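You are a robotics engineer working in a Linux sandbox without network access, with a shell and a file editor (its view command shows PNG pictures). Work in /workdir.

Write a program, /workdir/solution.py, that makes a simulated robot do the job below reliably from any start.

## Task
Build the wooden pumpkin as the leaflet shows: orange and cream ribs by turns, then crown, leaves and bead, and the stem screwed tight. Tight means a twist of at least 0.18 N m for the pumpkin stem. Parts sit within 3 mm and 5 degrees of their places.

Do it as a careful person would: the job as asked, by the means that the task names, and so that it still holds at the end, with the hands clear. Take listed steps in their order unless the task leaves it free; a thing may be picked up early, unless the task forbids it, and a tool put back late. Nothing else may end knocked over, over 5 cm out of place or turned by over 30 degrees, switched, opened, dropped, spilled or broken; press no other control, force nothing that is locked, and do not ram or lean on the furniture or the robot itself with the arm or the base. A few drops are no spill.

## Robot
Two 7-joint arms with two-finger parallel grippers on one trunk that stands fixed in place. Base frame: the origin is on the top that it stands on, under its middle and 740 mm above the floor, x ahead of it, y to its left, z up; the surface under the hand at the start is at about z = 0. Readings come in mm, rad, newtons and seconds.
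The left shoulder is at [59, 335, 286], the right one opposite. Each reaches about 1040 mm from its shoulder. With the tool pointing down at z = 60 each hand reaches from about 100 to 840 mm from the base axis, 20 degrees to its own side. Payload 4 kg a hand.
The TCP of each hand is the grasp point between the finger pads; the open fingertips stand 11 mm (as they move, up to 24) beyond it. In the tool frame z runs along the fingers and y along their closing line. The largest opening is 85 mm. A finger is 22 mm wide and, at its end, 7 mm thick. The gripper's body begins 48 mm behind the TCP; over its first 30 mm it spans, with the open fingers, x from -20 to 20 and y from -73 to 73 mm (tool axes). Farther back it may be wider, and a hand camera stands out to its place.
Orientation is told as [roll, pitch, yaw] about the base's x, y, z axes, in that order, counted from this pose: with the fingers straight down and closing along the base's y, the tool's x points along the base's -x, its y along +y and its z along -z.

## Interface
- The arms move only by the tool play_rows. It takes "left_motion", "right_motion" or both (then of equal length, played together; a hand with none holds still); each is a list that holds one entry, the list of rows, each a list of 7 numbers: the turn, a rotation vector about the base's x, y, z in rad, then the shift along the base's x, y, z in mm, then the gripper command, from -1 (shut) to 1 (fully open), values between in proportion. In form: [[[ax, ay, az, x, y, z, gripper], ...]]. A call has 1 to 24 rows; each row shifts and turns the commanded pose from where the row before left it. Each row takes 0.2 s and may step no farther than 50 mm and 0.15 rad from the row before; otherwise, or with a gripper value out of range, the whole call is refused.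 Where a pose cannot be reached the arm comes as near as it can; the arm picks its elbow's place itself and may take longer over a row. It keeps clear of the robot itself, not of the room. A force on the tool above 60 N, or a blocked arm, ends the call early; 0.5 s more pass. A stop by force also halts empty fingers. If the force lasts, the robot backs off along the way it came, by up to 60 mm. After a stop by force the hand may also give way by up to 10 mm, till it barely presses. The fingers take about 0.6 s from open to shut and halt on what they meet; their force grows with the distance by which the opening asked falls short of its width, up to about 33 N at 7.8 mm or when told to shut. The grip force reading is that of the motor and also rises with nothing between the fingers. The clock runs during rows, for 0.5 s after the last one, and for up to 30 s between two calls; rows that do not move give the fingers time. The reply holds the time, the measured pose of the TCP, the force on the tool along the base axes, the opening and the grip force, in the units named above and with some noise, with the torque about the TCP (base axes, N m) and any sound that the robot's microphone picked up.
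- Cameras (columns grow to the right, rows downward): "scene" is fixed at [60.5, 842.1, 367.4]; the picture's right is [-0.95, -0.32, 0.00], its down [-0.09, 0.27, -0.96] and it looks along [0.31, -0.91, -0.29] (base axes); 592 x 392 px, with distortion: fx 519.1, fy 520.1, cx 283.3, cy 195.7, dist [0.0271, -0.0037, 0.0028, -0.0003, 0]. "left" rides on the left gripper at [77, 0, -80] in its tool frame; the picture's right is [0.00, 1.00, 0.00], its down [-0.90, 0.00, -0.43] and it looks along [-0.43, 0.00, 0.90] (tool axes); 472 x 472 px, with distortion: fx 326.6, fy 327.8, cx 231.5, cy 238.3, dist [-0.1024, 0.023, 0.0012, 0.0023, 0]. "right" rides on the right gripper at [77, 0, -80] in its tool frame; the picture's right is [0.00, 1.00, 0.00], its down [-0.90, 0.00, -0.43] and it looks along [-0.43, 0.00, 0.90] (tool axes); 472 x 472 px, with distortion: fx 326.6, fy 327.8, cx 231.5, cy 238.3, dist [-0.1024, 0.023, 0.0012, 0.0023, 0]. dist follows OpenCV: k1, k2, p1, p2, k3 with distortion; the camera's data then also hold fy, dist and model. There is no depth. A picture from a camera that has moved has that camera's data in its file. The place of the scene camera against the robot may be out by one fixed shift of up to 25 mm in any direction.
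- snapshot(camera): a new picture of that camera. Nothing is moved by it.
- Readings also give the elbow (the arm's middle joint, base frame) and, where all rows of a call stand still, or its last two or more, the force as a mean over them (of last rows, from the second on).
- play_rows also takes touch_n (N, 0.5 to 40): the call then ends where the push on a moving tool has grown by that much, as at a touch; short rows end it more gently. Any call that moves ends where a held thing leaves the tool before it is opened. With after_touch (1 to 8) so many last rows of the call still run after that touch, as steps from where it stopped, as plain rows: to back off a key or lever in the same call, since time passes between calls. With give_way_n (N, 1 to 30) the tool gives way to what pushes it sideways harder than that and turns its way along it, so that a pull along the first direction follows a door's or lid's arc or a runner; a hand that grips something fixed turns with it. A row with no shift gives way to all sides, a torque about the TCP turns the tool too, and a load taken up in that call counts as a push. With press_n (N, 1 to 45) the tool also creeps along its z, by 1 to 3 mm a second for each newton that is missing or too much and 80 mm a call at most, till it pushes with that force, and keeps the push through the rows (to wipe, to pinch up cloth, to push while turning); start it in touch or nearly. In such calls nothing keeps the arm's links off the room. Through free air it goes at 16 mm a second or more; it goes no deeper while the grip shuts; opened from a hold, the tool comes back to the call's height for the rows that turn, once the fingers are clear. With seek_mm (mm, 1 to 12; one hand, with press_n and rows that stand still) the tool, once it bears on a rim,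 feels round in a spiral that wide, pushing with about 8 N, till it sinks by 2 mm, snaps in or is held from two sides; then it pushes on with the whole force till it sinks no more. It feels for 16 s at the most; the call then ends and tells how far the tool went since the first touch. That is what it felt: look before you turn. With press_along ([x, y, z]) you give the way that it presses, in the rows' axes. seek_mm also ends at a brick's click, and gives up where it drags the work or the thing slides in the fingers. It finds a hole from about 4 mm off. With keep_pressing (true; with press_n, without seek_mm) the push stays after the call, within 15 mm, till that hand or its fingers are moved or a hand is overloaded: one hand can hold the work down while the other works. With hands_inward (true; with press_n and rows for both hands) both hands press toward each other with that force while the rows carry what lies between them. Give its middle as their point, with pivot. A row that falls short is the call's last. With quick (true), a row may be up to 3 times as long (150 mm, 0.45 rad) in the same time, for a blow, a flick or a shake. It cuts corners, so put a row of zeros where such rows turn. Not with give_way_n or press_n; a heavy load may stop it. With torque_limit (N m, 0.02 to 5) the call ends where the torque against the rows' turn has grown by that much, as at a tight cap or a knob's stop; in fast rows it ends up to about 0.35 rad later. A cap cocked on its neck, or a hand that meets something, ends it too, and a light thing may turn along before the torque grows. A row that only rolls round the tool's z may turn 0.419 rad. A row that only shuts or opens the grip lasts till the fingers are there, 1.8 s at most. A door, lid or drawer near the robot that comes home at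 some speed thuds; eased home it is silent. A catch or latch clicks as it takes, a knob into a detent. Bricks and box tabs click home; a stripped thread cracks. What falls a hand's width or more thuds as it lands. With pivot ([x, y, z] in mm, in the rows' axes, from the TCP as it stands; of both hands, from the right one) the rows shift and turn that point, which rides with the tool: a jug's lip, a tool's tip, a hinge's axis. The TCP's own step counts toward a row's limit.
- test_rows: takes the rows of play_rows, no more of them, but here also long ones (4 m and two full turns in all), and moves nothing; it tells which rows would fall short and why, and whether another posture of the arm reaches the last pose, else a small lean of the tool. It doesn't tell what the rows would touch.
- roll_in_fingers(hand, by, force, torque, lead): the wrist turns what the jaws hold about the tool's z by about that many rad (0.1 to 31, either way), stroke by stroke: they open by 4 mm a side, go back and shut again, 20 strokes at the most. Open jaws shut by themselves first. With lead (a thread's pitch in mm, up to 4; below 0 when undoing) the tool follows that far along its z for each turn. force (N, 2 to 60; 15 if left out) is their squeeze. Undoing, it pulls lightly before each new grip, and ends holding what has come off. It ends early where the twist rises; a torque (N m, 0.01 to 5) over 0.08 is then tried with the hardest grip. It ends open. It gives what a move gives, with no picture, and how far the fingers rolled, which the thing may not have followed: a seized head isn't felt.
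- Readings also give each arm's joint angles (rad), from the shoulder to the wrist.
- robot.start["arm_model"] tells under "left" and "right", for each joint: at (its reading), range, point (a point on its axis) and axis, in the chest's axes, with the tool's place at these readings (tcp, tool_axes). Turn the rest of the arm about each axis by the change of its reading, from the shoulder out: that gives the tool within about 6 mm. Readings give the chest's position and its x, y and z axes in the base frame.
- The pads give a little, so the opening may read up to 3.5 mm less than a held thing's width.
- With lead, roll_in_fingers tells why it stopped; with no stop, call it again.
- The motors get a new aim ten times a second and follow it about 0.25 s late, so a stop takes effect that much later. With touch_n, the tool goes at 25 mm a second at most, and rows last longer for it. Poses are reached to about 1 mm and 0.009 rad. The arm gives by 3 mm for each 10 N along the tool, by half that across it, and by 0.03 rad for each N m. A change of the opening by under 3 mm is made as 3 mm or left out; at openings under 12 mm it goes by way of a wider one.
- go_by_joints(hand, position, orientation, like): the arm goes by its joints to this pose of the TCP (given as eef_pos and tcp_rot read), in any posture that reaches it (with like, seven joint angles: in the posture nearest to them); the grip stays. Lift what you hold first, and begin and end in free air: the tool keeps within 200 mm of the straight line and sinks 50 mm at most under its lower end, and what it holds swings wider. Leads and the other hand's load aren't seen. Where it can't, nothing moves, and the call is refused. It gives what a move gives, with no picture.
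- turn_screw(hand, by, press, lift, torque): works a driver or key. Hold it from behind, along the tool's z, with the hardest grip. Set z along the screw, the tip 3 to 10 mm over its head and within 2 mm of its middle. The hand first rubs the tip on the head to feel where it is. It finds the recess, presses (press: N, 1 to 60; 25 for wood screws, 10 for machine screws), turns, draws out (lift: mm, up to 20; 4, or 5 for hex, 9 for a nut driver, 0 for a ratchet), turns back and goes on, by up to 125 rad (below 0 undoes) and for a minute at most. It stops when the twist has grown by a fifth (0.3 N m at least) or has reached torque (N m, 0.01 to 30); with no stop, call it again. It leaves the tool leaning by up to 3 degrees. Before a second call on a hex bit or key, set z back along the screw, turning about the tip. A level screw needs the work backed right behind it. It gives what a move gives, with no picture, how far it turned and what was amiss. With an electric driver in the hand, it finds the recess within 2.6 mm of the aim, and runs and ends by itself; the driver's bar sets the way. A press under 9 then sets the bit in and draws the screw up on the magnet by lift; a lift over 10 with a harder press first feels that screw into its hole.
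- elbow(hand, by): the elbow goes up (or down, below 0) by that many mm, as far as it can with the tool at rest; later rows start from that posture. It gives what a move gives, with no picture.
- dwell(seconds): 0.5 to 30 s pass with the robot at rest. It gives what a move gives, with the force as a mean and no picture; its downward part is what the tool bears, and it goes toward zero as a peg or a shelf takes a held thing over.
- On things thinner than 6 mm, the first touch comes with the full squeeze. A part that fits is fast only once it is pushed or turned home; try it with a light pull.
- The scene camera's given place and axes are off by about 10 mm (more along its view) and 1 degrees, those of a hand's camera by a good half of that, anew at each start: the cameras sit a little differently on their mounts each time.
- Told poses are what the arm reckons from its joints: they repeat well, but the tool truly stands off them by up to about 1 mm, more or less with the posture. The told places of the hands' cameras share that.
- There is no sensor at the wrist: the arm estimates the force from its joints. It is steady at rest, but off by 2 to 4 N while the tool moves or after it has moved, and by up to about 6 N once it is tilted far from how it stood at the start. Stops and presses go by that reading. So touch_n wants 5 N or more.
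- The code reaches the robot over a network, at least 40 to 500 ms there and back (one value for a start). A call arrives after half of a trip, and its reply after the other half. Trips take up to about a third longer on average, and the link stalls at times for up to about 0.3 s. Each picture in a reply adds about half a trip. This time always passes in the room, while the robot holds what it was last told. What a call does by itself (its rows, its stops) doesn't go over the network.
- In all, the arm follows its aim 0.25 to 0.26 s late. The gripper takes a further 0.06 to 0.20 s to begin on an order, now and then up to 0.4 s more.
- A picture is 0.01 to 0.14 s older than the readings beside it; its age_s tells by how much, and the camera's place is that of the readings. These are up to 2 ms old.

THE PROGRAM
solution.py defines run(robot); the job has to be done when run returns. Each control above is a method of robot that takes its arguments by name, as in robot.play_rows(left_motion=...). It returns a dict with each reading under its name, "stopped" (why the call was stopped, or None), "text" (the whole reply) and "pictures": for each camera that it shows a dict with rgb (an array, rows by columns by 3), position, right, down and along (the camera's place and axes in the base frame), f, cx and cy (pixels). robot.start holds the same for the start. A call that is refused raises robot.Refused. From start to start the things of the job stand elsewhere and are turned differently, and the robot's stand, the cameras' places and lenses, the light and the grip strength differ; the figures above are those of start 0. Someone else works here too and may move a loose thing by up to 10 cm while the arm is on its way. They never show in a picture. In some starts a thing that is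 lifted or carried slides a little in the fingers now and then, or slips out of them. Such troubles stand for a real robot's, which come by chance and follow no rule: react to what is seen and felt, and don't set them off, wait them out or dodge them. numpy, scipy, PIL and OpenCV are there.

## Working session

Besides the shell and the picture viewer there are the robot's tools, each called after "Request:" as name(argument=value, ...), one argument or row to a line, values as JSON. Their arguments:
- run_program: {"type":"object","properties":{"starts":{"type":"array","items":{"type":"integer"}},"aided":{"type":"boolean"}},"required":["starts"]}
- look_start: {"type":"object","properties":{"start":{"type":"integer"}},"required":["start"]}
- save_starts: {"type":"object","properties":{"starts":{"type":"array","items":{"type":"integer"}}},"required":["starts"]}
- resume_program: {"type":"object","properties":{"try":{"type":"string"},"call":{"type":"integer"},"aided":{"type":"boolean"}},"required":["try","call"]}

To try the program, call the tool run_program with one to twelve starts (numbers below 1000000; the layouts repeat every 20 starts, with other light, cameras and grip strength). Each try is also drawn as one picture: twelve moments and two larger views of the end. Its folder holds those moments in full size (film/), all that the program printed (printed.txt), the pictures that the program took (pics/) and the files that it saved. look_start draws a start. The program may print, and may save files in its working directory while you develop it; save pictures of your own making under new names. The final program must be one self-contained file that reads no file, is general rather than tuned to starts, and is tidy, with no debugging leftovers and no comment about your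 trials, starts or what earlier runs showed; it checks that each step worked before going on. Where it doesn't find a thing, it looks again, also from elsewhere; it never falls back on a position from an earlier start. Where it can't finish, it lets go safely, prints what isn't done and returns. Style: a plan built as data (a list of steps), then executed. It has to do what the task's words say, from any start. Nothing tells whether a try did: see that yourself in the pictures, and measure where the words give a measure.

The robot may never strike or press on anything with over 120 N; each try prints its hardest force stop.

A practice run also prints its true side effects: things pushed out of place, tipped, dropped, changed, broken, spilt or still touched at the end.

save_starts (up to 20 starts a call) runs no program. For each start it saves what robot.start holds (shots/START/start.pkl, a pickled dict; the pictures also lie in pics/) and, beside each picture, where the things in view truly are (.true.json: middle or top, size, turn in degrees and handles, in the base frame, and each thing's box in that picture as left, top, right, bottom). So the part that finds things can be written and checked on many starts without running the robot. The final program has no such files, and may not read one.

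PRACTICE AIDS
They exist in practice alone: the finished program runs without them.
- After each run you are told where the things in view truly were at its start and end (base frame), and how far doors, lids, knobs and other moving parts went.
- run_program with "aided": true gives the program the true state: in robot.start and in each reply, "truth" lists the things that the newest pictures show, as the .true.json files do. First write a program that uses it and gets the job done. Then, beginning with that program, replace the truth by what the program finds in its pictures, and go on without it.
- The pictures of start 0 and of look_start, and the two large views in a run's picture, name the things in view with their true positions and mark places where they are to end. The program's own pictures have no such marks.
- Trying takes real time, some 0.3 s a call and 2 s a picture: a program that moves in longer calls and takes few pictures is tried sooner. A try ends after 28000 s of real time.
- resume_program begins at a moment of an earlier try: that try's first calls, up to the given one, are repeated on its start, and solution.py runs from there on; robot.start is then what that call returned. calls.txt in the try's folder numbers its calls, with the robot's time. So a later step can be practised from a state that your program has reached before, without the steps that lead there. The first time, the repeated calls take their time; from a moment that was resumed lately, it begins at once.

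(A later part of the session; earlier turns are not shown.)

```bash
cd /workdir; ls; wc -l src/*.py
```

```text
__pycache__
dev
mont.py
pics
runs
shots
solution.py
src
start0
tab.py
   235 src/a_geometry.py
   100 src/b_kit.py
   168 src/c_vision.py
   143 src/d_finding.py
    75 src/d_finding_loose.py
   219 src/e_arm.py
    82 src/f_grasps.py
   114 src/g_hand.py
   168 src/h_moving.py
   181 src/i_watching.py
   189 src/j_finding_again.py
   216 src/j_handling.py
   335 src/k_fitting.py
   120 src/l_plan.py
  2345 total
```

```bash
cd /workdir; cat src/l_plan.py src/k_fitting.py
```

```text
# ------------------------------------------------------------------ the plan

def withdraw(shop, hand):
    """Draws a hand back from close quarters: a load straight up, empty fingers back the way they point."""
    if room_along(shop, hand, [hand.pose], hand.width, shop.around(hand), carried_points(hand)) < 10:
        hand.move(shift(z=60) @ hand.aim if hand.load else hand.aim @ shift(z=-60), step=6)


def persist(shop, action, patience=12):
    """Does something until it has worked, setting things right after each mishap."""
    lost, mishaps = [], 0
    while True:
        try:
            if mishaps:
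                withdraw(shop, shop.working)
            while lost:
                find_again(shop, lost[-1])
                lost.pop()
            return action()
        except (Failed, shop.robot.Refused) as mishap:
            log("MISHAP", repr(mishap), "call", shop.robot.n)
            checkpoint(shop, "mishap")
            mishaps += 3 if isinstance(mishap, NoWay) else 1
            if mishaps >= patience:
                raise
            if isinstance(mishap, Lost) and mishap.thing not in lost:
                lost.append(mishap.thing)
            if isinstance(mishap, NoWay):
                for hand in shop.hands:
                    hand.rest, hand.spare_rest = hand.spare_rest, hand.rest


def survey(shop):
    """Finds everything on the bench, and how the hands' cameras sit."""
    for hand in shop.hands:
        hand.glide(shift(z=50) @ hand.aim, step=30)
        hand.swing_to(flat(375, hand.outward * 240, hand.outward * radians(30), 430) @ DOWN)
    views = []
    for lookout in LOOKOUTS:
        for hand in shop.hands:
            views += look_round(hand, lookout)
            hand.tint = bench_tint([view for view in views if view.hand is hand])
        if size_up(shop, views, ["leaflet", "base", "orange rack", "cream rack"]):
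            break
    else:
        raise NoWay("the leaflet, the base and the racks are not all to be seen")
    for hand in reversed(shop.hands):
        persist(shop, partial(calibrate, shop, hand))
    size_up(shop, views, ["leaflet"])
    for name in ("orange rack", "cream rack", "crown", "large leaf", "small leaf", "bead", "stem"):
        persist(shop, partial(search, shop, shop.things[name], views))


def free_slots(shop, rib):
    """The slots in which this rib keeps the colours by turns."""
    taken = {round(yaw_of(part.place) / SLOT_ANGLE) % 10: part.colours for part in shop.room.on(shop.base)}
    return [turn(z=slot * SLOT_ANGLE) for slot in range(10) if slot not in taken
            and all((colours == rib.colours) == ((slot - other) % 2 == 0) for other, colours in taken.items())]


def on_rod(height, reference="orange rib 1", angles=range(0, 360, 15)):
    """The places on the rod at this height, pointing at these angles from a part that is already fitted."""
    def places(shop, _):
        return [flat(0, 0, yaw_of(shop.things[reference].seat.place) + radians(angle), height) for angle in angles]
    return places


Step = namedtuple("Step", "action part details")
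PLAN = [
    *(Step(bring, f"{colour} rib {number}", [free_slots]) for colour in ("orange", "cream") for number in range(1, 6)),
    Step(bring, "crown", [on_rod(134)]),
    Step(bring, "large leaf", [on_rod(146, "orange rib 1", range(206, 566, 72))]),
    Step(straighten, "large leaf", []),
    Step(bring, "small leaf", [on_rod(154, "large leaf", [131])]),
    Step(straighten, "small leaf", []),
    Step(bring, "bead", [on_rod(162)]),
    Step(bring, "stem", [on_rod(180)]),
    Step(tighten, "stem", []),
]


def carry_out(shop, steps):
    """Takes these steps; one that is already done, and still holds, takes no time."""
    for action, part, details in steps:
        action(shop, shop.things[part], *details)


def stand_clear(shop):
    """Puts down whatever a hand still holds and takes both hands away from the work."""
    for hand in shop.hands:
        with suppress(Failed, shop.robot.Refused):
            withdraw(shop, hand)
            if hand.load:
                put_aside(shop, hand.load)
        with suppress(Failed, shop.robot.Refused):
            rest(shop, hand)


def build(shop):
    """Works through the plan. Prints what is not done if it has to give up."""
    done = 0
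    try:
        survey(shop)
        checkpoint(shop, "surveyed")
        while done < len(PLAN):
            persist(shop, partial(carry_out, shop, PLAN[:done + 1]))
            done += 1
    except (Failed, shop.robot.Refused) as reason:
        log("STOPPED", reason)
        print(f"Stopped: {reason}.")
        print("Not done:", ", ".join(f"{step.action.__name__} {step.part}" for step in PLAN[done:]))


def run(robot):
    shop = Shop(robot)
    build(shop)
    if shop.room.wall is not None:
        stand_clear(shop)


# ------------------------------------------------------------------ taking, passing and fitting parts

def approach(shop, thing, hand, grasp):
    """Brings a hand to a part, by a last look at it. Tells whether it got there."""
    hand.grip(grasp.opening)
    try:
        travel(shop, hand, thing.pose @ grasp.pose @ STAND_OFF)
    except NoWay:
        thing.misses += 1
        raise
    if thing.support not in shop.hands:
        measure(shop, thing.support or thing, hand.look())
    tool = thing.pose @ grasp.pose
    hand.glide(tool @ shift(z=-32))
    hand.move(tool, step=5, touch_n=9)
    return apart(hand.pose, tool) < 4.5


def close_on(shop, thing, hand, grasp):
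    if arrived := approach(shop, thing, hand, grasp):
        hand.grip(0)
    log("   gripped", arrived, hand.width, grasp.width, FORCE(hand))
    if not arrived or abs(hand.width - grasp.width) > 0.2 * grasp.width + 2:
        hand.grip(grasp.opening)
        hand.move(hand.aim @ STAND_OFF)
        thing.misses += 1
        raise Failed(f"the {thing.name} was not taken over") if thing.support in shop.hands else Lost(thing)
    thing.misses = 0


def take(shop, thing, move):
    """Takes a part from the bench, its rack or the other hand."""
    hand, grasp, support = move.hand, move.grasp, thing.support
    close_on(shop, thing, hand, grasp)
    pose, place = thing.pose, inv(hand.pose) @ thing.pose
    closing = turn(*np.cross(place[:3, :3] @ grasp.pose[:3, 1], (0, 1, 0)))
    thing.put(shift(y=-(closing @ place @ grasp.pose)[1, 3]) @ closing @ place, hand)
    hand.load, hand.grasp = thing, grasp
    if support in shop.hands:
        let_go(support)
    else:
        way = way_out(thing, pose, support, hand.aim)
        hand.glide(way[1], step=5)
        hand.glide(way[-1])


def let_go(hand):
    hand.load = None
    hand.grip(min(hand.width + 10, 85))
    hand.glide(hand.aim @ STAND_OFF)


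def pass_on(shop, thing, move):
    hand = move.hand
    travel(shop, hand, move.goal.pose @ inv(thing.place))
    if not check_hold(shop, hand, hand.look()) or edge_on(hand) or thing.misses:
        look_over_load(shop, hand)
    take(shop, thing, move.goal.taker)


def set_down(shop, thing, move):
    hand, pose = move.hand, move.goal.pose
    travel(shop, hand, way_out(thing, pose, None, pose @ inv(thing.place))[-1])
    know_hold(shop, hand, hand.look())
    if not hand.move(shift(z=8) @ pose @ inv(thing.place), step=5, touch_n=12):
        hand.move(shift(z=-14) @ hand.aim, step=2, touch_n=6)
    thing.put(pose)
    thing.misses = 0
    let_go(hand)
    measure(shop, thing, hand.look())


def put_aside(shop, thing):
    """Leaves a held part at a free spot on the bench: in a way in which it rests, else as it hangs in the fingers."""
    hanging = DOWN @ thing.place
    lowest = min(carry(hanging, thing.shape.points)[:, 2].min(), -fingertip(thing.support.width))
    log("NOTE put aside", thing.name, "call", shop.robot.n)
    for restings in (thing.restings, [shift(*-carry(hanging, thing.shape.middle)[:2], -lowest) @ hanging]):
        if move := choose_move(shop, thing, None, free_stops(shop, thing, restings), holds_of(shop, thing, None)):
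            return set_down(shop, thing, move)
    raise NoWay(f"there is no room to put the {thing.name} down")


def drag_out(shop, thing):
    """Draws a part that can't be taken where it is along the bench into the open."""
    hand, drag = choose_drag(shop, thing)
    log("NOTE drag", thing.name, hand.side, drag.kind, round(drag.cost, 2), drag.way, "call", shop.robot.n)
    if approach(shop, thing, hand, drag.grasp):
        hand.grip(0)
        end = shift(*drag.way) @ hand.aim
        if drag.kind == "press":
            hand.press([hand.aim] * 3 + list(pose_line([hand.aim, end], 5.5)[1:]), 7)
        else:
            hand.move(end, step=5, touch_n=11)
        hand.grip(drag.grasp.opening)
        thing.put(shift(*drag.way / 2) @ thing.pose)
    thing.misses = 0
    hand.move(shift(z=4) @ hand.aim, shift(z=4) @ hand.aim @ STAND_OFF, step=10)
    find_again(shop, thing)


def shift_base(shop):
    """Lifts the base by its rod and sets it down a little farther from what crowds it."""
    base = shop.base
    ways = np.array([(0, 0, 0), *((*way, 0) for way in circle(42, 24))])
    obstacles = shop.room.placed(family(shop, base)) + shop.room.fixed
    room = np.minimum(shop.room.distance(base.middle + ways, obstacles, 200), 170)
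    spots = [Spot(shift(*way) @ base.pose, cost=-gain / 3) for way, gain in zip(ways, room - room[0]) if gain > 15]
    holds = [(hand, base.grasps) for hand in shop.hands if hand.load is None]
    move = choose_move(shop, base, Spot(base.place), spots, holds)
    if not move or shop.things["crown"].support is base:
        raise NoWay("there is no room round the pumpkin")
    hand = move.hand
    log("NOTE shift base", hand.side, (move.goal.pose - base.pose)[:3, 3], "call", shop.robot.n)
    close_on(shop, base, hand, move.grasp)
    end = move.goal.pose @ move.grasp.pose
    hand.move(shift(z=12) @ hand.aim, shift(z=12) @ end, end, step=4)
    base.put(move.goal.pose)
    let_go(hand)
    measure(shop, base, hand.look())


def make_room(shop, thing, goals, turn_of_base):
    """Does something about a part that has no way to its place: puts it down, drags it out or shifts the base."""
    if thing.support in shop.hands:
        return put_aside(shop, thing)
    remedies = [partial(drag_out, shop, thing), partial(shift_base, shop)]
    if thing.support or not last_moves(shop, thing, goals):
        remedies.pop(0)
    elif turn_of_base and norm(thing.middle - shop.base.middle) < 220:
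        remedies.reverse()
    for remedy in remedies:
        with suppress(NoWay):
            return remedy()
    raise NoWay(f"no hand has a way to bring the {thing.name}")


def steer(hand, tip, goal):
    """Brings a point of the load over a goal. The joints stick, so it goes by what they read."""
    for _ in range(3):
        error = (goal - carry(hand.load.pose, tip))[:2]
        if norm(error) < 0.35:
            break
        hand.glide(shift(*error * (0.9 if norm(error) > 1 else 0.7)) @ hand.aim)


def height_over(seat, hand):
    return (inv(seat) @ hand.load.pose)[2, 3]


def sink(hand, seat, height, force=7):
    """Lowers the load toward a height over its seat till it is held up. Tells how high it is then."""
    hand.move(shift(z=height - height_over(seat, hand)) @ hand.aim, step=2, touch_n=force)
    log("      sink to", round(height, 1), carry(inv(seat) @ hand.load.pose, RIB_TABS).ravel() - RIB_TABS.ravel() if hand.load.shape is RIB else (inv(seat) @ hand.load.pose)[:3, 3], FORCE(hand), True)
    return height_over(seat, hand)


def sink_rib(hand, seat):
    """Lowers a rib into its slots; if only the upper tab catches, it circles a little under a light push."""
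    height = sink(hand, seat, -5)
    for radius in (1.2, 2.0):
        if 2.2 < height < TAB_LENGTH - 1.2:
            ring = [seat[:3, :3] @ (x, 0.7 * y, 0) for x, y in circle(radius, 8)]
            hand.press([shift(*way) @ hand.aim for way in ring] + [hand.aim] * 2, 9)
            height = height_over(seat, hand)
            log("      sink to wiggle", carry(inv(seat) @ hand.load.pose, RIB_TABS).ravel() - RIB_TABS.ravel(), FORCE(hand), True)
    return abs(height) < 2.5


def sink_on_rod(hand, seat, entry):
    """Lowers a part over the rod; if it bears on the rod's end, it feels round for its hole."""
    shape = hand.load.shape
    passed = entry - (1.7 if shape is STEM else 3.3)
    if sink(hand, seat, entry - 10) > passed:
        hand.press([hand.aim] * 2, 8, seek_mm=3)
        log("      seek", height_over(seat, hand), FORCE(hand))
    if shape is STEM or height_over(seat, hand) > passed:
        return height_over(seat, hand) < passed
    end = 8 if shape is CROWN else -2.5
    return height_over(seat, hand) < end + 4 or sink(hand, seat, end, 12) < end + 6


def sight_pumpkin(shop, hand):
    view = hand.look()
    measure(shop, shop.base, view)
    return view


def enter(shop, hand, place, offset):
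    """One try at lowering the load into its place, aiming beside it by the offset. Tells whether it went in."""
    thing = hand.load
    tip, entry = (RIB_TABS.mean(0), TAB_LENGTH) if thing.shape is RIB else (np.zeros(3), ROD_TOP - place[2, 3])
    if hand.move(shift(z=entry + 12) @ shop.base.pose @ place @ inv(thing.place), step=5, touch_n=8):
        return False
    check_hold(shop, hand, sight_pumpkin(shop, hand))
    seat = shop.base.pose @ place
    if hand.move(seat @ shift(*offset, entry + 3) @ inv(thing.place), step=3, touch_n=7):
        return False
    steer(hand, tip, carry(seat @ shift(*offset), tip))
    return sink_rib(hand, seat) if thing.shape is RIB else sink_on_rod(hand, seat, entry)


# Each try: the offset to aim at, and whether the other hand first looks at the load.
TRIES = [((0, 0), False), ((0, 0), True), ((0, 1.2), False), ((0, -1.2), False), ((1.2, 0), True), ((-1.2, 0), False),
         ((-1.2, 1.4), False), ((1.2, -1.4), True), ((1.2, 1.4), False), ((-1.2, -1.4), False)]


def fit_part(shop, thing, move):
    """Brings the held part to its place on the pumpkin and leaves it there."""
    hand, place = move.hand, move.goal.place

    def hover():
        seat = shop.base.pose @ place
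        return way_out(thing, seat, shop.base, seat @ inv(thing.place))[-1]

    above = shift(z=ROD_TOP + 20 - carry(hover() @ thing.place, thing.shape.points)[:, 2].min()) @ hover()
    room = room_along(shop, hand, [above], hand.width, shop.around(hand), carried_points(hand))
    travel(shop, hand, above if thing.shape is RIB and room > 5 else hover())
    know_hold(shop, hand, sight_pumpkin(shop, hand))
    travel(shop, hand, hover())
    thing.seat = move.goal
    for offset, look_first in TRIES:
        if look_first and thing.shape is RIB:
            look_over_load(shop, hand)
        if enter(shop, hand, place, offset):
            break
        hand.glide(shift(z=14) @ hand.aim, hover(), step=7)
    else:
        thing.misses += 2
        raise Failed(f"the {thing.name} does not go in")
    thing.put(place, shop.base)
    let_go(hand)
    if not sits(shop, thing, sight_pumpkin(shop, hand)):
        raise Lost(thing)


def bring(shop, thing, places):
    """Brings a part to one of its places on the pumpkin, by as many moves as it takes."""
    for moves in itertools.count():
        if thing.support is shop.base:
            return
        if moves == 12:
            raise NoWay(f"the {thing.name} gets no nearer to its place")
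        goals = [Spot(place, shop.base) for place in places(shop, thing)]
        badly_held = thing.support in shop.hands and thing.misses > 1
        move = None if badly_held else next_move(shop, thing, goals)
        if move is None:
            make_room(shop, thing, goals, moves % 3 == 2)
            continue
        log(thing.name, move.hand.side, "cost", round(move.cost, 2), "to", "hand" if move.goal.taker else "base" if move.goal.support else move.goal.place[:3, 3], "call", shop.robot.n, "t", shop.robot.last["time"], "cpu", round(time.process_time()))
        if move.hand.load is None:
            thing.seat = thing.support and Spot(thing.place, thing.support)
            take(shop, thing, move)
        (pass_on if move.goal.taker else fit_part if move.goal.support else set_down)(shop, thing, move)
        checkpoint(shop, thing.name)


def turning_grip(shop, part, angle):
    """The hand and the grasp with which a part on the rod is best turned clockwise by this angle."""
    options = []
    for hand in shop.hands:
        for grasp in filter(lambda grasp: grasp.fits, part.grasps):
            start, end = (part.pose @ turn(z=-way) @ grasp.pose for way in (0, angle))
            cost = effort(hand, np.array([start, end]))[0].sum() + grasp.cost
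            if np.isfinite(cost):
                options.append((cost, hand, grasp, [start @ STAND_OFF, start, end, end @ STAND_OFF]))
    for _, hand, grasp, corners in sorted(options, key=lambda option: option[0]):
        if room_along(shop, hand, corners, grasp.opening, shop.around(hand, [part])) > 1:
            return hand, grasp
    raise NoWay(f"no hand has room to turn the {part.name}")


def roll(hand, angle, step, **options):
    """Rolls the hand clockwise about its fingers."""
    parts = np.linspace(0, angle, 2 + int(abs(angle) / step))[1:]
    return hand.play([hand.aim @ turn(z=part) for part in parts], **options)


def straighten(shop, leaf):
    """Turns a leaf on the rod till it points the way it should."""
    for _ in range(3):
        error = yaw_of(inv(leaf.seat.place) @ leaf.place)
        if abs(error) < radians(2.5):
            return
        hand, grasp = turning_grip(shop, leaf, error)
        log("NOTE straighten", leaf.name, np.degrees(error))
        close_on(shop, leaf, hand, grasp)
        hand.glide(leaf.seat.pose @ grasp.pose)
        leaf.put(leaf.seat.place, shop.base)
        let_go(hand)
        if not sits(shop, leaf, sight_pumpkin(shop, hand)):
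            raise Lost(leaf)


def base_turned(shop, hand):
    """Whether the base is seen to have turned from where it was. If so, that is noted."""
    fit = fit_on_bench(shop, shop.base, hand.look(), 6, 0.22)
    angle = yaw_of(inv(shop.base.pose) @ fit.pose)
    log("      base turned?", round(fit.share, 2), fit.count, np.degrees(angle).round(1), (fit.pose - shop.base.pose)[:3, 3])
    if turned := seen(fit) and angle < -radians(4):
        shop.base.put(fit.pose)
    return turned


def tighten(shop, stem):
    """Screws the stem down till it turns no more: it forces the fingers apart, or the whole pumpkin turns along.

    Either takes about twice the twist that is asked. The last part of a turn is made in small steps.
    """
    hand, grasp = turning_grip(shop, stem, STROKE)
    close_on(shop, stem, hand, grasp)
    left, width = STROKE, hand.width
    for _ in range(70):
        to_seat = (stem.place[2, 3] - STEM_SEAT) / PITCH * 2 * np.pi
        angle = min(left, max(to_seat, STROKE / 10))
        if stopped := roll(hand, angle, 0.14):
            raise Failed(stopped)
        stem.put(stem.place @ flat(0, 0, -angle, -PITCH * angle / (2 * np.pi)), shop.base)
        left, width = left - angle, min(width, hand.width)
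        log("   stroke", round(to_seat - angle, 2), hand.pose[:3, 3], hand.width, FORCE(hand))
        if to_seat < 0.5 and (hand.width > width + 1.3 or base_turned(shop, hand)):
            let_go(hand)
            return
        if left < 0.01:
            hand.grip(grasp.opening)
            roll(hand, -STROKE, 0.4)
            hand.grip(0)
            left = STROKE
        if hand.width < grasp.width - 5:
            let_go(hand)
            raise Lost(stem)
    let_go(hand)
    raise NoWay("the stem does not get tight")
```

```bash
cd /workdir; cat src/i_watching.py src/j_finding_again.py
```

```text
# ------------------------------------------------------------------ measuring where things are

def family(shop, thing):
    return [thing, *shop.room.on(thing)]


def in_the_way(shop, thing):
    """Everything else that may hide a thing."""
    held = [(hand.load.shape, hand.load.pose) for hand in shop.hands if hand.load not in (None, thing)]
    held += [(finger_shape(round(hand.width)), hand.pose) for hand in shop.hands if hand.load is thing]
    return shop.room.placed(family(shop, thing)) + shop.room.fixed + held


def fit_on_bench(shop, thing, view, reach=0.0, swing=0.0):
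    """Fits a thing that rests on the bench to a picture, first searching that far round its last known pose."""
    shape, others, pose = shop.room.whole(thing), in_the_way(shop, thing), thing.pose
    if thing.shape in (BASE, RACK):
        pose = level(pose)
        spread = (3, 3, 1, 0.003, 0.003, 0.05) if view.hand.calibrated else (8, 8, 8, 0.02, 0.02, 0.1)
    else:
        spread = (3, 3, 0, 0, 0, 0.1 * (shape not in ROUND))
    if reach:
        poses = nearby_poses(pose, shape.middle, reach, swing * (spread[5] > 0), int(reach / 1.7))
        pose = best_pose(view, shape, poses, others)
    return fit_pose([view], shape, pose, spread, others)


def seen(fit):
    return fit.share > 0.5 and fit.count >= 25


# The pictures that calibrate a camera: how the tool leans and how far off the camera is.
CALIBRATION_VIEWS = [((0, 0), 290), ((-20, 0), 250), ((0, 20), 240), ((20, 0), 250), ((0, -20), 290), ((-20, 0), 240)]


def calibrate(shop, hand):
    """Finds how the hand's camera sits on its mount, from pictures of the base from several sides."""
    base, first, views, matches = shop.base, level(shop.base.pose), [], []

    def errors(guess):
        pose, mounting = first @ flat(*guess[:3]), nudge(guess[3:])
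        edges = [found.weight * misfit(view, pose, found, view.told @ mounting) for view, found in zip(views, matches)]
        return np.concatenate([*edges, guess / [30, 30, 1, 3, 3, 3, 0.005, 0.005, 0.005]])

    hand.grip(85)
    guess, hand.mounting = np.zeros(9), np.eye(4)
    for lean, distance in CALIBRATION_VIEWS:
        view = look_at(shop, carry(base.pose, (0, 0, 60)), distance, leaning(lean, views), [hand], [base])
        fit = fit_on_bench(shop, base, view, 26, SLOT_ANGLE / 2)
        log("   calibrate", hand.side, round(fit.share, 2), fit.count, fit.pose[:3, 3])
        if not seen(fit):
            raise Lost(base)
        pose = fit.pose @ turn(z=SLOT_ANGLE * round(wrap(yaw_of(base.pose) - yaw_of(fit.pose)) / SLOT_ANGLE))
        views.append(view)
        matches.append(match_edges(view, BASE, pose, in_the_way(shop, base), 0))
        for tolerance in (5.0, 0.6):
            result = least_squares(errors, guess, loss="soft_l1", f_scale=tolerance, x_scale="jac")
            guess = result.x
        base.put(first @ flat(*guess[:3]))
        hand.mounting = nudge(guess[3:])
    log("   mounting", guess[3:6], 1000 * guess[6:], np.quantile(np.abs(result.fun), 0.8))
    if np.quantile(np.abs(result.fun), 0.8) > 1.2:
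        raise Failed("the pictures of the base do not agree")
    hand.calibrated = True


def measure(shop, thing, view):
    """Takes the pose of a thing on the bench from a close picture."""
    fit = fit_on_bench(shop, thing, view, 8 * (thing.shape not in (BASE, RACK)), 0.15)
    log("   measure", thing.name, round(fit.share, 2), fit.count, (inv(thing.pose) @ fit.pose)[:3, 3], 1000 * turn_between(thing.pose, fit.pose))
    if not seen(fit):
        raise Lost(thing)
    thing.put(fit.pose)


def sits(shop, thing, view):
    """Whether a part is to be seen in its seat. A leaf may droop and be turned there; its turn is noted."""
    loose, seat, others = thing.shape in LEAVES, thing.seat.pose, in_the_way(shop, thing)
    if loose:
        poses = [seat @ turn(z=yaw) @ turn(y=droop) for yaw in (0, -0.15, 0.15, -0.3, 0.3) for droop in (0, 0.14)]
        fits = [fit_pose([view], thing.shape, pose, (1, 1, 3, 0.04, 0.2, 0.1), others, seat) for pose in poses]
        fit = max(fits, key=lambda fit: fit.count)
    else:
        fit = fit_pose([view], thing.shape, seat, (1, 1, 3, 0.03, 0.03, 0.03), others)
    off = inv(seat) @ fit.pose
    log("   sits", thing.name, round(fit.share, 2), fit.count, carry(off, thing.shape.middle) - thing.shape.middle, 1000 * turn_between(np.eye(4), off), true_offset(shop, None, thing.seat.pose, thing))
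    if loose:
        thing.put(thing.seat.place @ turn(z=yaw_of(off)), thing.seat.support)
    point = np.zeros(3) if loose else thing.shape.middle
    return fit.share > 0.72 and fit.count >= 20 and abs((carry(off, point) - point)[2]) < 3.5


def slid_pose(view, thing, pads, others):
    """Of the poses to which a part can slide between the pads, the one that suits the picture best."""
    pose = thing.pose
    if thing.shape not in (RIB, STEM):
        swivels = np.linspace(-0.26, 0.26, 27) if thing.shape in LEAVES else [0]
        poses = np.array([pads @ shift(x, y) @ inv(pads) @ pose @ turn(z=swivel)
                          for x, y, swivel in itertools.product(range(-12, 13), (-1.5, 0, 1.5), swivels)])
        return best_pose(view, thing.shape, poses, others)
    for reach in (24, 5):
        parts = np.linspace(-reach, reach, 17)
        slides = np.array([shift(x, 0, z) @ turn(y=tip) for x, z, tip in itertools.product(parts, parts, parts / 65)])
        pose = best_pose(view, thing.shape, pads @ slides @ inv(pads) @ pose, others, 1 + reach / 12)
    return pose


def fit_in_hand(shop, hand, view, spread, search=False):
    """Fits the hand's load to a picture, from where it was in the fingers or after a search."""
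    thing, pads, others = hand.load, hand.pose @ shift(z=fingertip(hand.width) - 8), in_the_way(shop, hand.load)
    pose = slid_pose(view, thing, pads, others) if search else thing.pose
    fit = fit_pose([view], thing.shape, pose, spread, others, pads)
    log("   hold", thing.name, round(fit.share, 2), fit.count, (inv(pads) @ fit.pose @ inv(thing.pose) @ pads)[:3, 3], 1000 * turn_between(np.eye(4), inv(pads) @ fit.pose @ inv(thing.pose) @ pads), "width", hand.width, true_offset(shop, hand, fit.pose))
    return fit


def edge_on(hand):
    """Whether the hand holds a rib by its faces, so that its own camera sees only the rib's edge."""
    return hand.load.shape is RIB and abs(hand.load.place[1, 1]) > 0.9


def check_hold(shop, hand, view):
    """Corrects the load's pose in the fingers from the hand's own picture. Tells whether that was enough.

    Of a rib's edge only the lean and the offset across its plane are trusted; a slide within it is merely noticed.
    """
    thing = hand.load
    if edge_on(hand):
        fit = fit_in_hand(shop, hand, view, (2, 1, 2, 0.003, 0, 0.003))
        enough = fit.share > 0.5 and norm(carry(fit.pose, thing.shape.middle) - thing.middle) < 3.2
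        fit = fit_in_hand(shop, hand, view, (0, 1, 0, 0.003, 0, 0.003))
    else:
        spread = (2, 1, 1 if thing.shape in (RIB, STEM) else 0.6, 0.015, 0.04, 0.05)
        fit = fit_in_hand(shop, hand, view, spread)
        if fit.share < 0.8:
            searched = fit_in_hand(shop, hand, view, spread, True)
            fit = searched if searched.share > fit.share + 0.08 else fit
        enough = seen(fit)
    if seen(fit):
        thing.put(inv(hand.pose) @ fit.pose, hand)
    return enough


def look_from_side(shop, hand):
    """Measures with the other hand's camera how the load has slid, against the pads in the same picture."""
    def face_on(cameras):
        facing = np.abs(cameras[:, :3, 2] @ hand.pose[:3, 1])
        return np.where(facing > 0.72, 8 - 8 * facing, np.inf)

    thing, other = hand.load, shop.other(hand)
    view = look_at(shop, thing.middle, 230, face_on, [other])
    hand.wait()
    fit = fit_in_hand(shop, hand, view, (3, 1.5, 3, 0, 0.1, 0), True)
    tool = hand.pose @ shift(y=hand.pose[:3, 1] @ (carry(fit.pose, thing.shape.middle) - thing.middle))
    pads = fit_pose([view], pad_shape(hand.width), tool, (2, 0, 2, 0, 0, 0),
                    [(thing.shape, fit.pose), (knuckle_shape(hand.width), tool)], tool)
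    log("   side pads", round(pads.share, 2), pads.count, (inv(hand.pose) @ pads.pose)[:3, 3])
    if not seen(fit):
        raise NoWay(f"the {thing.name} is not to be seen from the side")
    thing.put(inv(pads.pose if pads.share > 0.5 and pads.count > 15 else tool) @ fit.pose, hand)


def look_over_load(shop, hand):
    """Has the other hand look at the load: where it is, else held up in front of the robot."""
    here = hand.aim
    try:
        look_from_side(shop, hand)
    except NoWay:
        poses = np.array([flat(400, 120 * hand.outward, radians(yaw), 400) @ DOWN for yaw in range(0, 360, 30)])
        costs = effort(hand, poses)[0] + 3 * np.abs(poses[:, 1, 0])
        travel(shop, hand, poses[costs.argmin()])
        with suppress(NoWay):
            look_from_side(shop, hand)
    travel(shop, hand, here)


def know_hold(shop, hand, view):
    if not check_hold(shop, hand, view) and hand.load.shape is RIB:
        look_over_load(shop, hand)


# ------------------------------------------------------------------ looking for things

# Where the hands look round from before anything is known: ahead, aside, up, the first yaw and the lean in degrees.
LOOKOUTS = [(350, 170, 440, 20, -8), (330, 80, 470, 50, 8)]
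PUMPKIN_RANGE = Shape(Solid(circle(200, 24), [0, 215]))


def look_round(hand, lookout):
    """Pictures all round from high over the bench."""
    (x, y, z, first_yaw, lean), outward, views = lookout, hand.outward, []
    poses = [flat(x, outward * y, outward * radians(yaw), z) @ turn(y=radians(lean)) @ DOWN
             for yaw in range(first_yaw, 331, 70)]
    for posture in hand.arm.inverse(np.array([*poses, flat(375, outward * 240, outward * np.pi, 430) @ DOWN]))[0]:
        if stopped := hand.follow([hand.posture, posture]):
            raise Failed(stopped)
        if len(views) < len(poses):
            views.append(hand.look())
    return views


def guess_pose(shop, thing, views, allowed=1.0):
    """Where the pictures' colours put a thing that rests on the bench, or None."""
    allowed = np.float32(depth_within(shop.room.bench, GRID) > 12) * allowed
    shape, members = shop.room.whole(thing), family(shop, thing)
    colours = {colour for member in members for colour in member.colours}
    known = shop.room.placed(members) + shop.room.fixed
    score, pose = likely_pose(views, shape, colours, thing.restings, known, allowed)
    log("   guess", thing.name, round(score, 2), carry(pose, shape.middle), round(np.degrees(yaw_of(pose))))
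    return pose if score > 0.3 else None


def size_up(shop, views, names):
    """Finds the bench, these big things and the wall behind the leaflet. Tells whether all were found."""
    room, things = shop.room, [shop.things[name] for name in names]
    room.bench = bench_outline(views)
    for thing in things:
        thing.put(guess_pose(shop, thing, views))
    if any(thing.pose is None for thing in things):
        return False
    room.wall = max(sides_of(room.bench), key=lambda side: side[:3] @ shop.things["leaflet"].pose[:3, 0])
    doubt = 5 if all(hand.calibrated for hand in shop.hands) else 18
    room.wall[3] = max(room.wall[3] - doubt, *(room.wall[:3] @ hand.arm.shoulder + 92 for hand in shop.hands))
    choose_rests(shop)
    return True


def colour_share(view, thing):
    """How much of a thing's middle plane shows its colours."""
    pixels = view.pixels(carry(thing.pose, thing.shape.points))
    return view.sample(colour_votes(view, thing.colours, []), pixels[None])[0, :, 0].mean()


def settle(shop, thing, view, pose):
    """Fits a thing to a close picture from a guess, which may be turned end for end or, for the base, by some slots."""
    before, fits = thing.pose, []
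    ways = 10 if thing is shop.base and shop.room.on(thing) else 1 if thing.shape in ROUND else 2
    for way in range(ways):
        thing.put(pivoted(pose, thing.shape.middle, 2 * np.pi * way / ways))
        fit = fit_on_bench(shop, thing, view, 15, SLOT_ANGLE / 2 if thing is shop.base else 0.25)
        thing.put(fit.pose)
        fits.append((fit.share + 0.2 * sum(colour_share(view, part) for part in shop.room.on(thing)), fit))
    fit = max(fits, key=lambda scored: scored[0])[1]
    log("   settle", thing.name, [(round(a, 2), round(b.share, 2), b.count) for a, b in fits], true_offset(shop, None, fit.pose, thing))
    thing.put(fit.pose if fit.share > 0.6 and seen(fit) else before)
    return thing.place is fit.pose


def least_seen(shop, thing, views, hope):
    """The point of the bench round which most hope is left that the pictures have not ruled out."""
    known = shop.room.placed(family(shop, thing))
    weight = from_above(views, [colour_votes(view, thing.colours, known) for view in views], 0)[1]
    left = hope * np.exp(-weight / 0.5) * (shop.room.distance(GRID + (0, 0, 5), known + shop.room.fixed, 20) > 10)
    return GRID.reshape(-1, 3)[(cv2.GaussianBlur(left, (0, 0), 50 / CELL) * (left > 0.3 * hope)).argmax()]


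def hopes(shop, thing):
    """For each cell of the grid, how likely the thing is there: on the bench, and near its last place."""
    hope = 1.0 * (depth_within(shop.room.bench, GRID) > 12)
    return hope if thing.pose is None else hope / (1 + (norm((GRID - thing.middle)[..., :2], axis=-1) / 150) ** 4)


def search(shop, thing, views=()):
    """Finds a thing on the bench: in the given pictures, else round its last place, else where no picture has shown."""
    views, allowed, hope = list(views), np.ones(GRID.shape[:2], np.float32), hopes(shop, thing)
    for _ in range(16):
        pose = guess_pose(shop, thing, views, allowed) if views else None
        point = least_seen(shop, thing, views, hope) if pose is None else carry(pose, thing.shape.middle)
        distance = 400 if pose is None else 190 + norm(thing.shape.high - thing.shape.middle)
        distance += 140 * bool(shop.room.unsure)
        log("   search", thing.name, "at", point, distance, "call", shop.robot.n)
        with suppress(NoWay):
            views.append(look_at(shop, point, distance, leaning(unlike=views[-1:]), without=family(shop, thing)))
            if pose is not None and settle(shop, thing, views[-1], pose):
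                return
        near = norm((GRID - point)[..., :2], axis=-1) < 30
        hope[near] = 0
        allowed[near] *= 1 if pose is None else 0.6
    raise NoWay(f"the {thing.name} is not to be found")


def strays(shop, part, view, close):
    """The votes for a part's colours in a picture, where they don't belong to something else.

    From afar the drawings on the leaflet could pass for the part; from close by they can't.
    """
    own_colours = {RACK: ["beech"], LEAFLET: ["paper"] if close else COLOURS}
    others = [(own_colours.get(thing.shape, thing.colours), thing.shape, thing.pose)
              for thing in shop.room.things if thing is not part and thing.pose is not None]
    return stray_votes(view, part.colours, others + [(COLOURS, *fixed) for fixed in shop.room.fixed])


def settle_anyhow(shop, part, views, poses):
    """Fits a part to close pictures from several sides: lying flat if it seems to, else from one of these poses."""
    others, middle = in_the_way(shop, part), carry(poses[0], part.shape.middle)
    poses = [right_way_up(part, pose) for pose in poses]
    fits = [fit_pose(views, part.shape, pose, (4, 4, 4, 0.1, 0.1, 0.1), others, stages=(4, 3, 2, 1, 0))
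            for pose in (*poses, levelled(part, poses[0]))]
    lying = guess_pose(shop, part, views, np.float32(norm((GRID - middle)[..., :2], axis=-1) < 80))
    if lying is not None:
        fit = fit_pose(views, part.shape, lying, (4, 4, 0, 0, 0, 0.1), others, stages=(4, 3, 2, 1, 0))
        fits.append(fit._replace(share=fit.share + 0.06))
    fit = max(fits, key=lambda fit: fit.share * (fit.count >= 50))
    log("   anyhow", part.name, [(round(f.share, 2), f.count) for f in fits], lying is not None, true_offset(shop, None, fit.pose, part))
    if fit.share > 0.72 and fit.count >= 50:
        part.put(fit.pose)
    return part.place is fit.pose


def revealing(part, pose, views):
    """The wish for a slanting view from a new side that shows a part at this pose well: a rib by its face."""
    def cost(cameras):
        edgewise = 1 - np.abs(cameras[:, :3, 2] @ pose[:3, 1]) if part.shape is RIB else 0
        return leaning((-20, 0), views)(cameras) + 5 * edgewise
    return cost


def search_part(shop, part):
    """Finds a part that may have fallen, and so may lie flat, stand on edge or lean on something."""
    views, votes, close, doubted, poses = [], [], [], [], []
    hope, point, spotted = hopes(shop, part), part.middle * (1, 1, 0), False
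    for _ in range(18):
        log("   search part", part.name, "at", point, spotted, "call", shop.robot.n)
        distance = 200 + norm(part.shape.high - part.shape.middle) if spotted else 400
        wish = revealing(part, poses[0], views[-3:]) if spotted else leaning(unlike=views[-1:])
        with suppress(NoWay):
            views.append(look_at(shop, point, distance, wish, without=[part]))
            votes.append(strays(shop, part, views[-1], spotted))
            close += [(point, views[-1])] if spotted else []
        cells = SPACE + point * (1, 1, 0)
        field = filled(views, votes, cells) * (depth_within(shop.room.bench, cells[:, :, :1]) > 0)
        for spot in doubted:
            field[norm(cells - spot, axis=-1) < 60] *= 0.7
        score, poses = loose_poses(field, cells[0, 0, 0], part.shape)
        hope[norm((GRID - point)[..., :2], axis=-1) < 30] = 0
        spotted = score > 0.2
        point = carry(poses[0], part.shape.middle) if spotted else least_seen(shop, part, views, hope)
        near = [view for target, view in close if norm(target - point) < 90]
        log("      score", round(score, 2), point, len(near))
        if spotted and len(near) >= 2:
            if settle_anyhow(shop, part, near[-3:], poses):
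                return
            doubted.append(point)
    raise NoWay(f"the {part.name} is not to be found")


def find_again(shop, thing):
    """Finds a thing that has been moved or has slipped from the fingers."""
    if thing is shop.base:
        shop.room.unsure = [(PUMPKIN_RANGE, thing.pose)]
        for hand in shop.hands:
            rest(shop, hand)
    for hand in shop.hands:
        if hand.load is None:
            hand.grip(85)
    if thing.shape in (BASE, RACK):
        search(shop, thing)
        shop.room.unsure = []
        return
    if thing.seat and norm((thing.pose - thing.seat.pose)[:2, 3]) < 40:
        thing.put(thing.seat.place, thing.seat.support)
        view = look_at(shop, thing.middle, 250, leaning((0, 20)), without=[thing])
        measure(shop, thing.support, view)
        if sits(shop, thing, view):
            return
    thing.put(flat(*thing.middle[:2], 0) @ thing.restings[0])
    thing.seat = None
    search_part(shop, thing)
```

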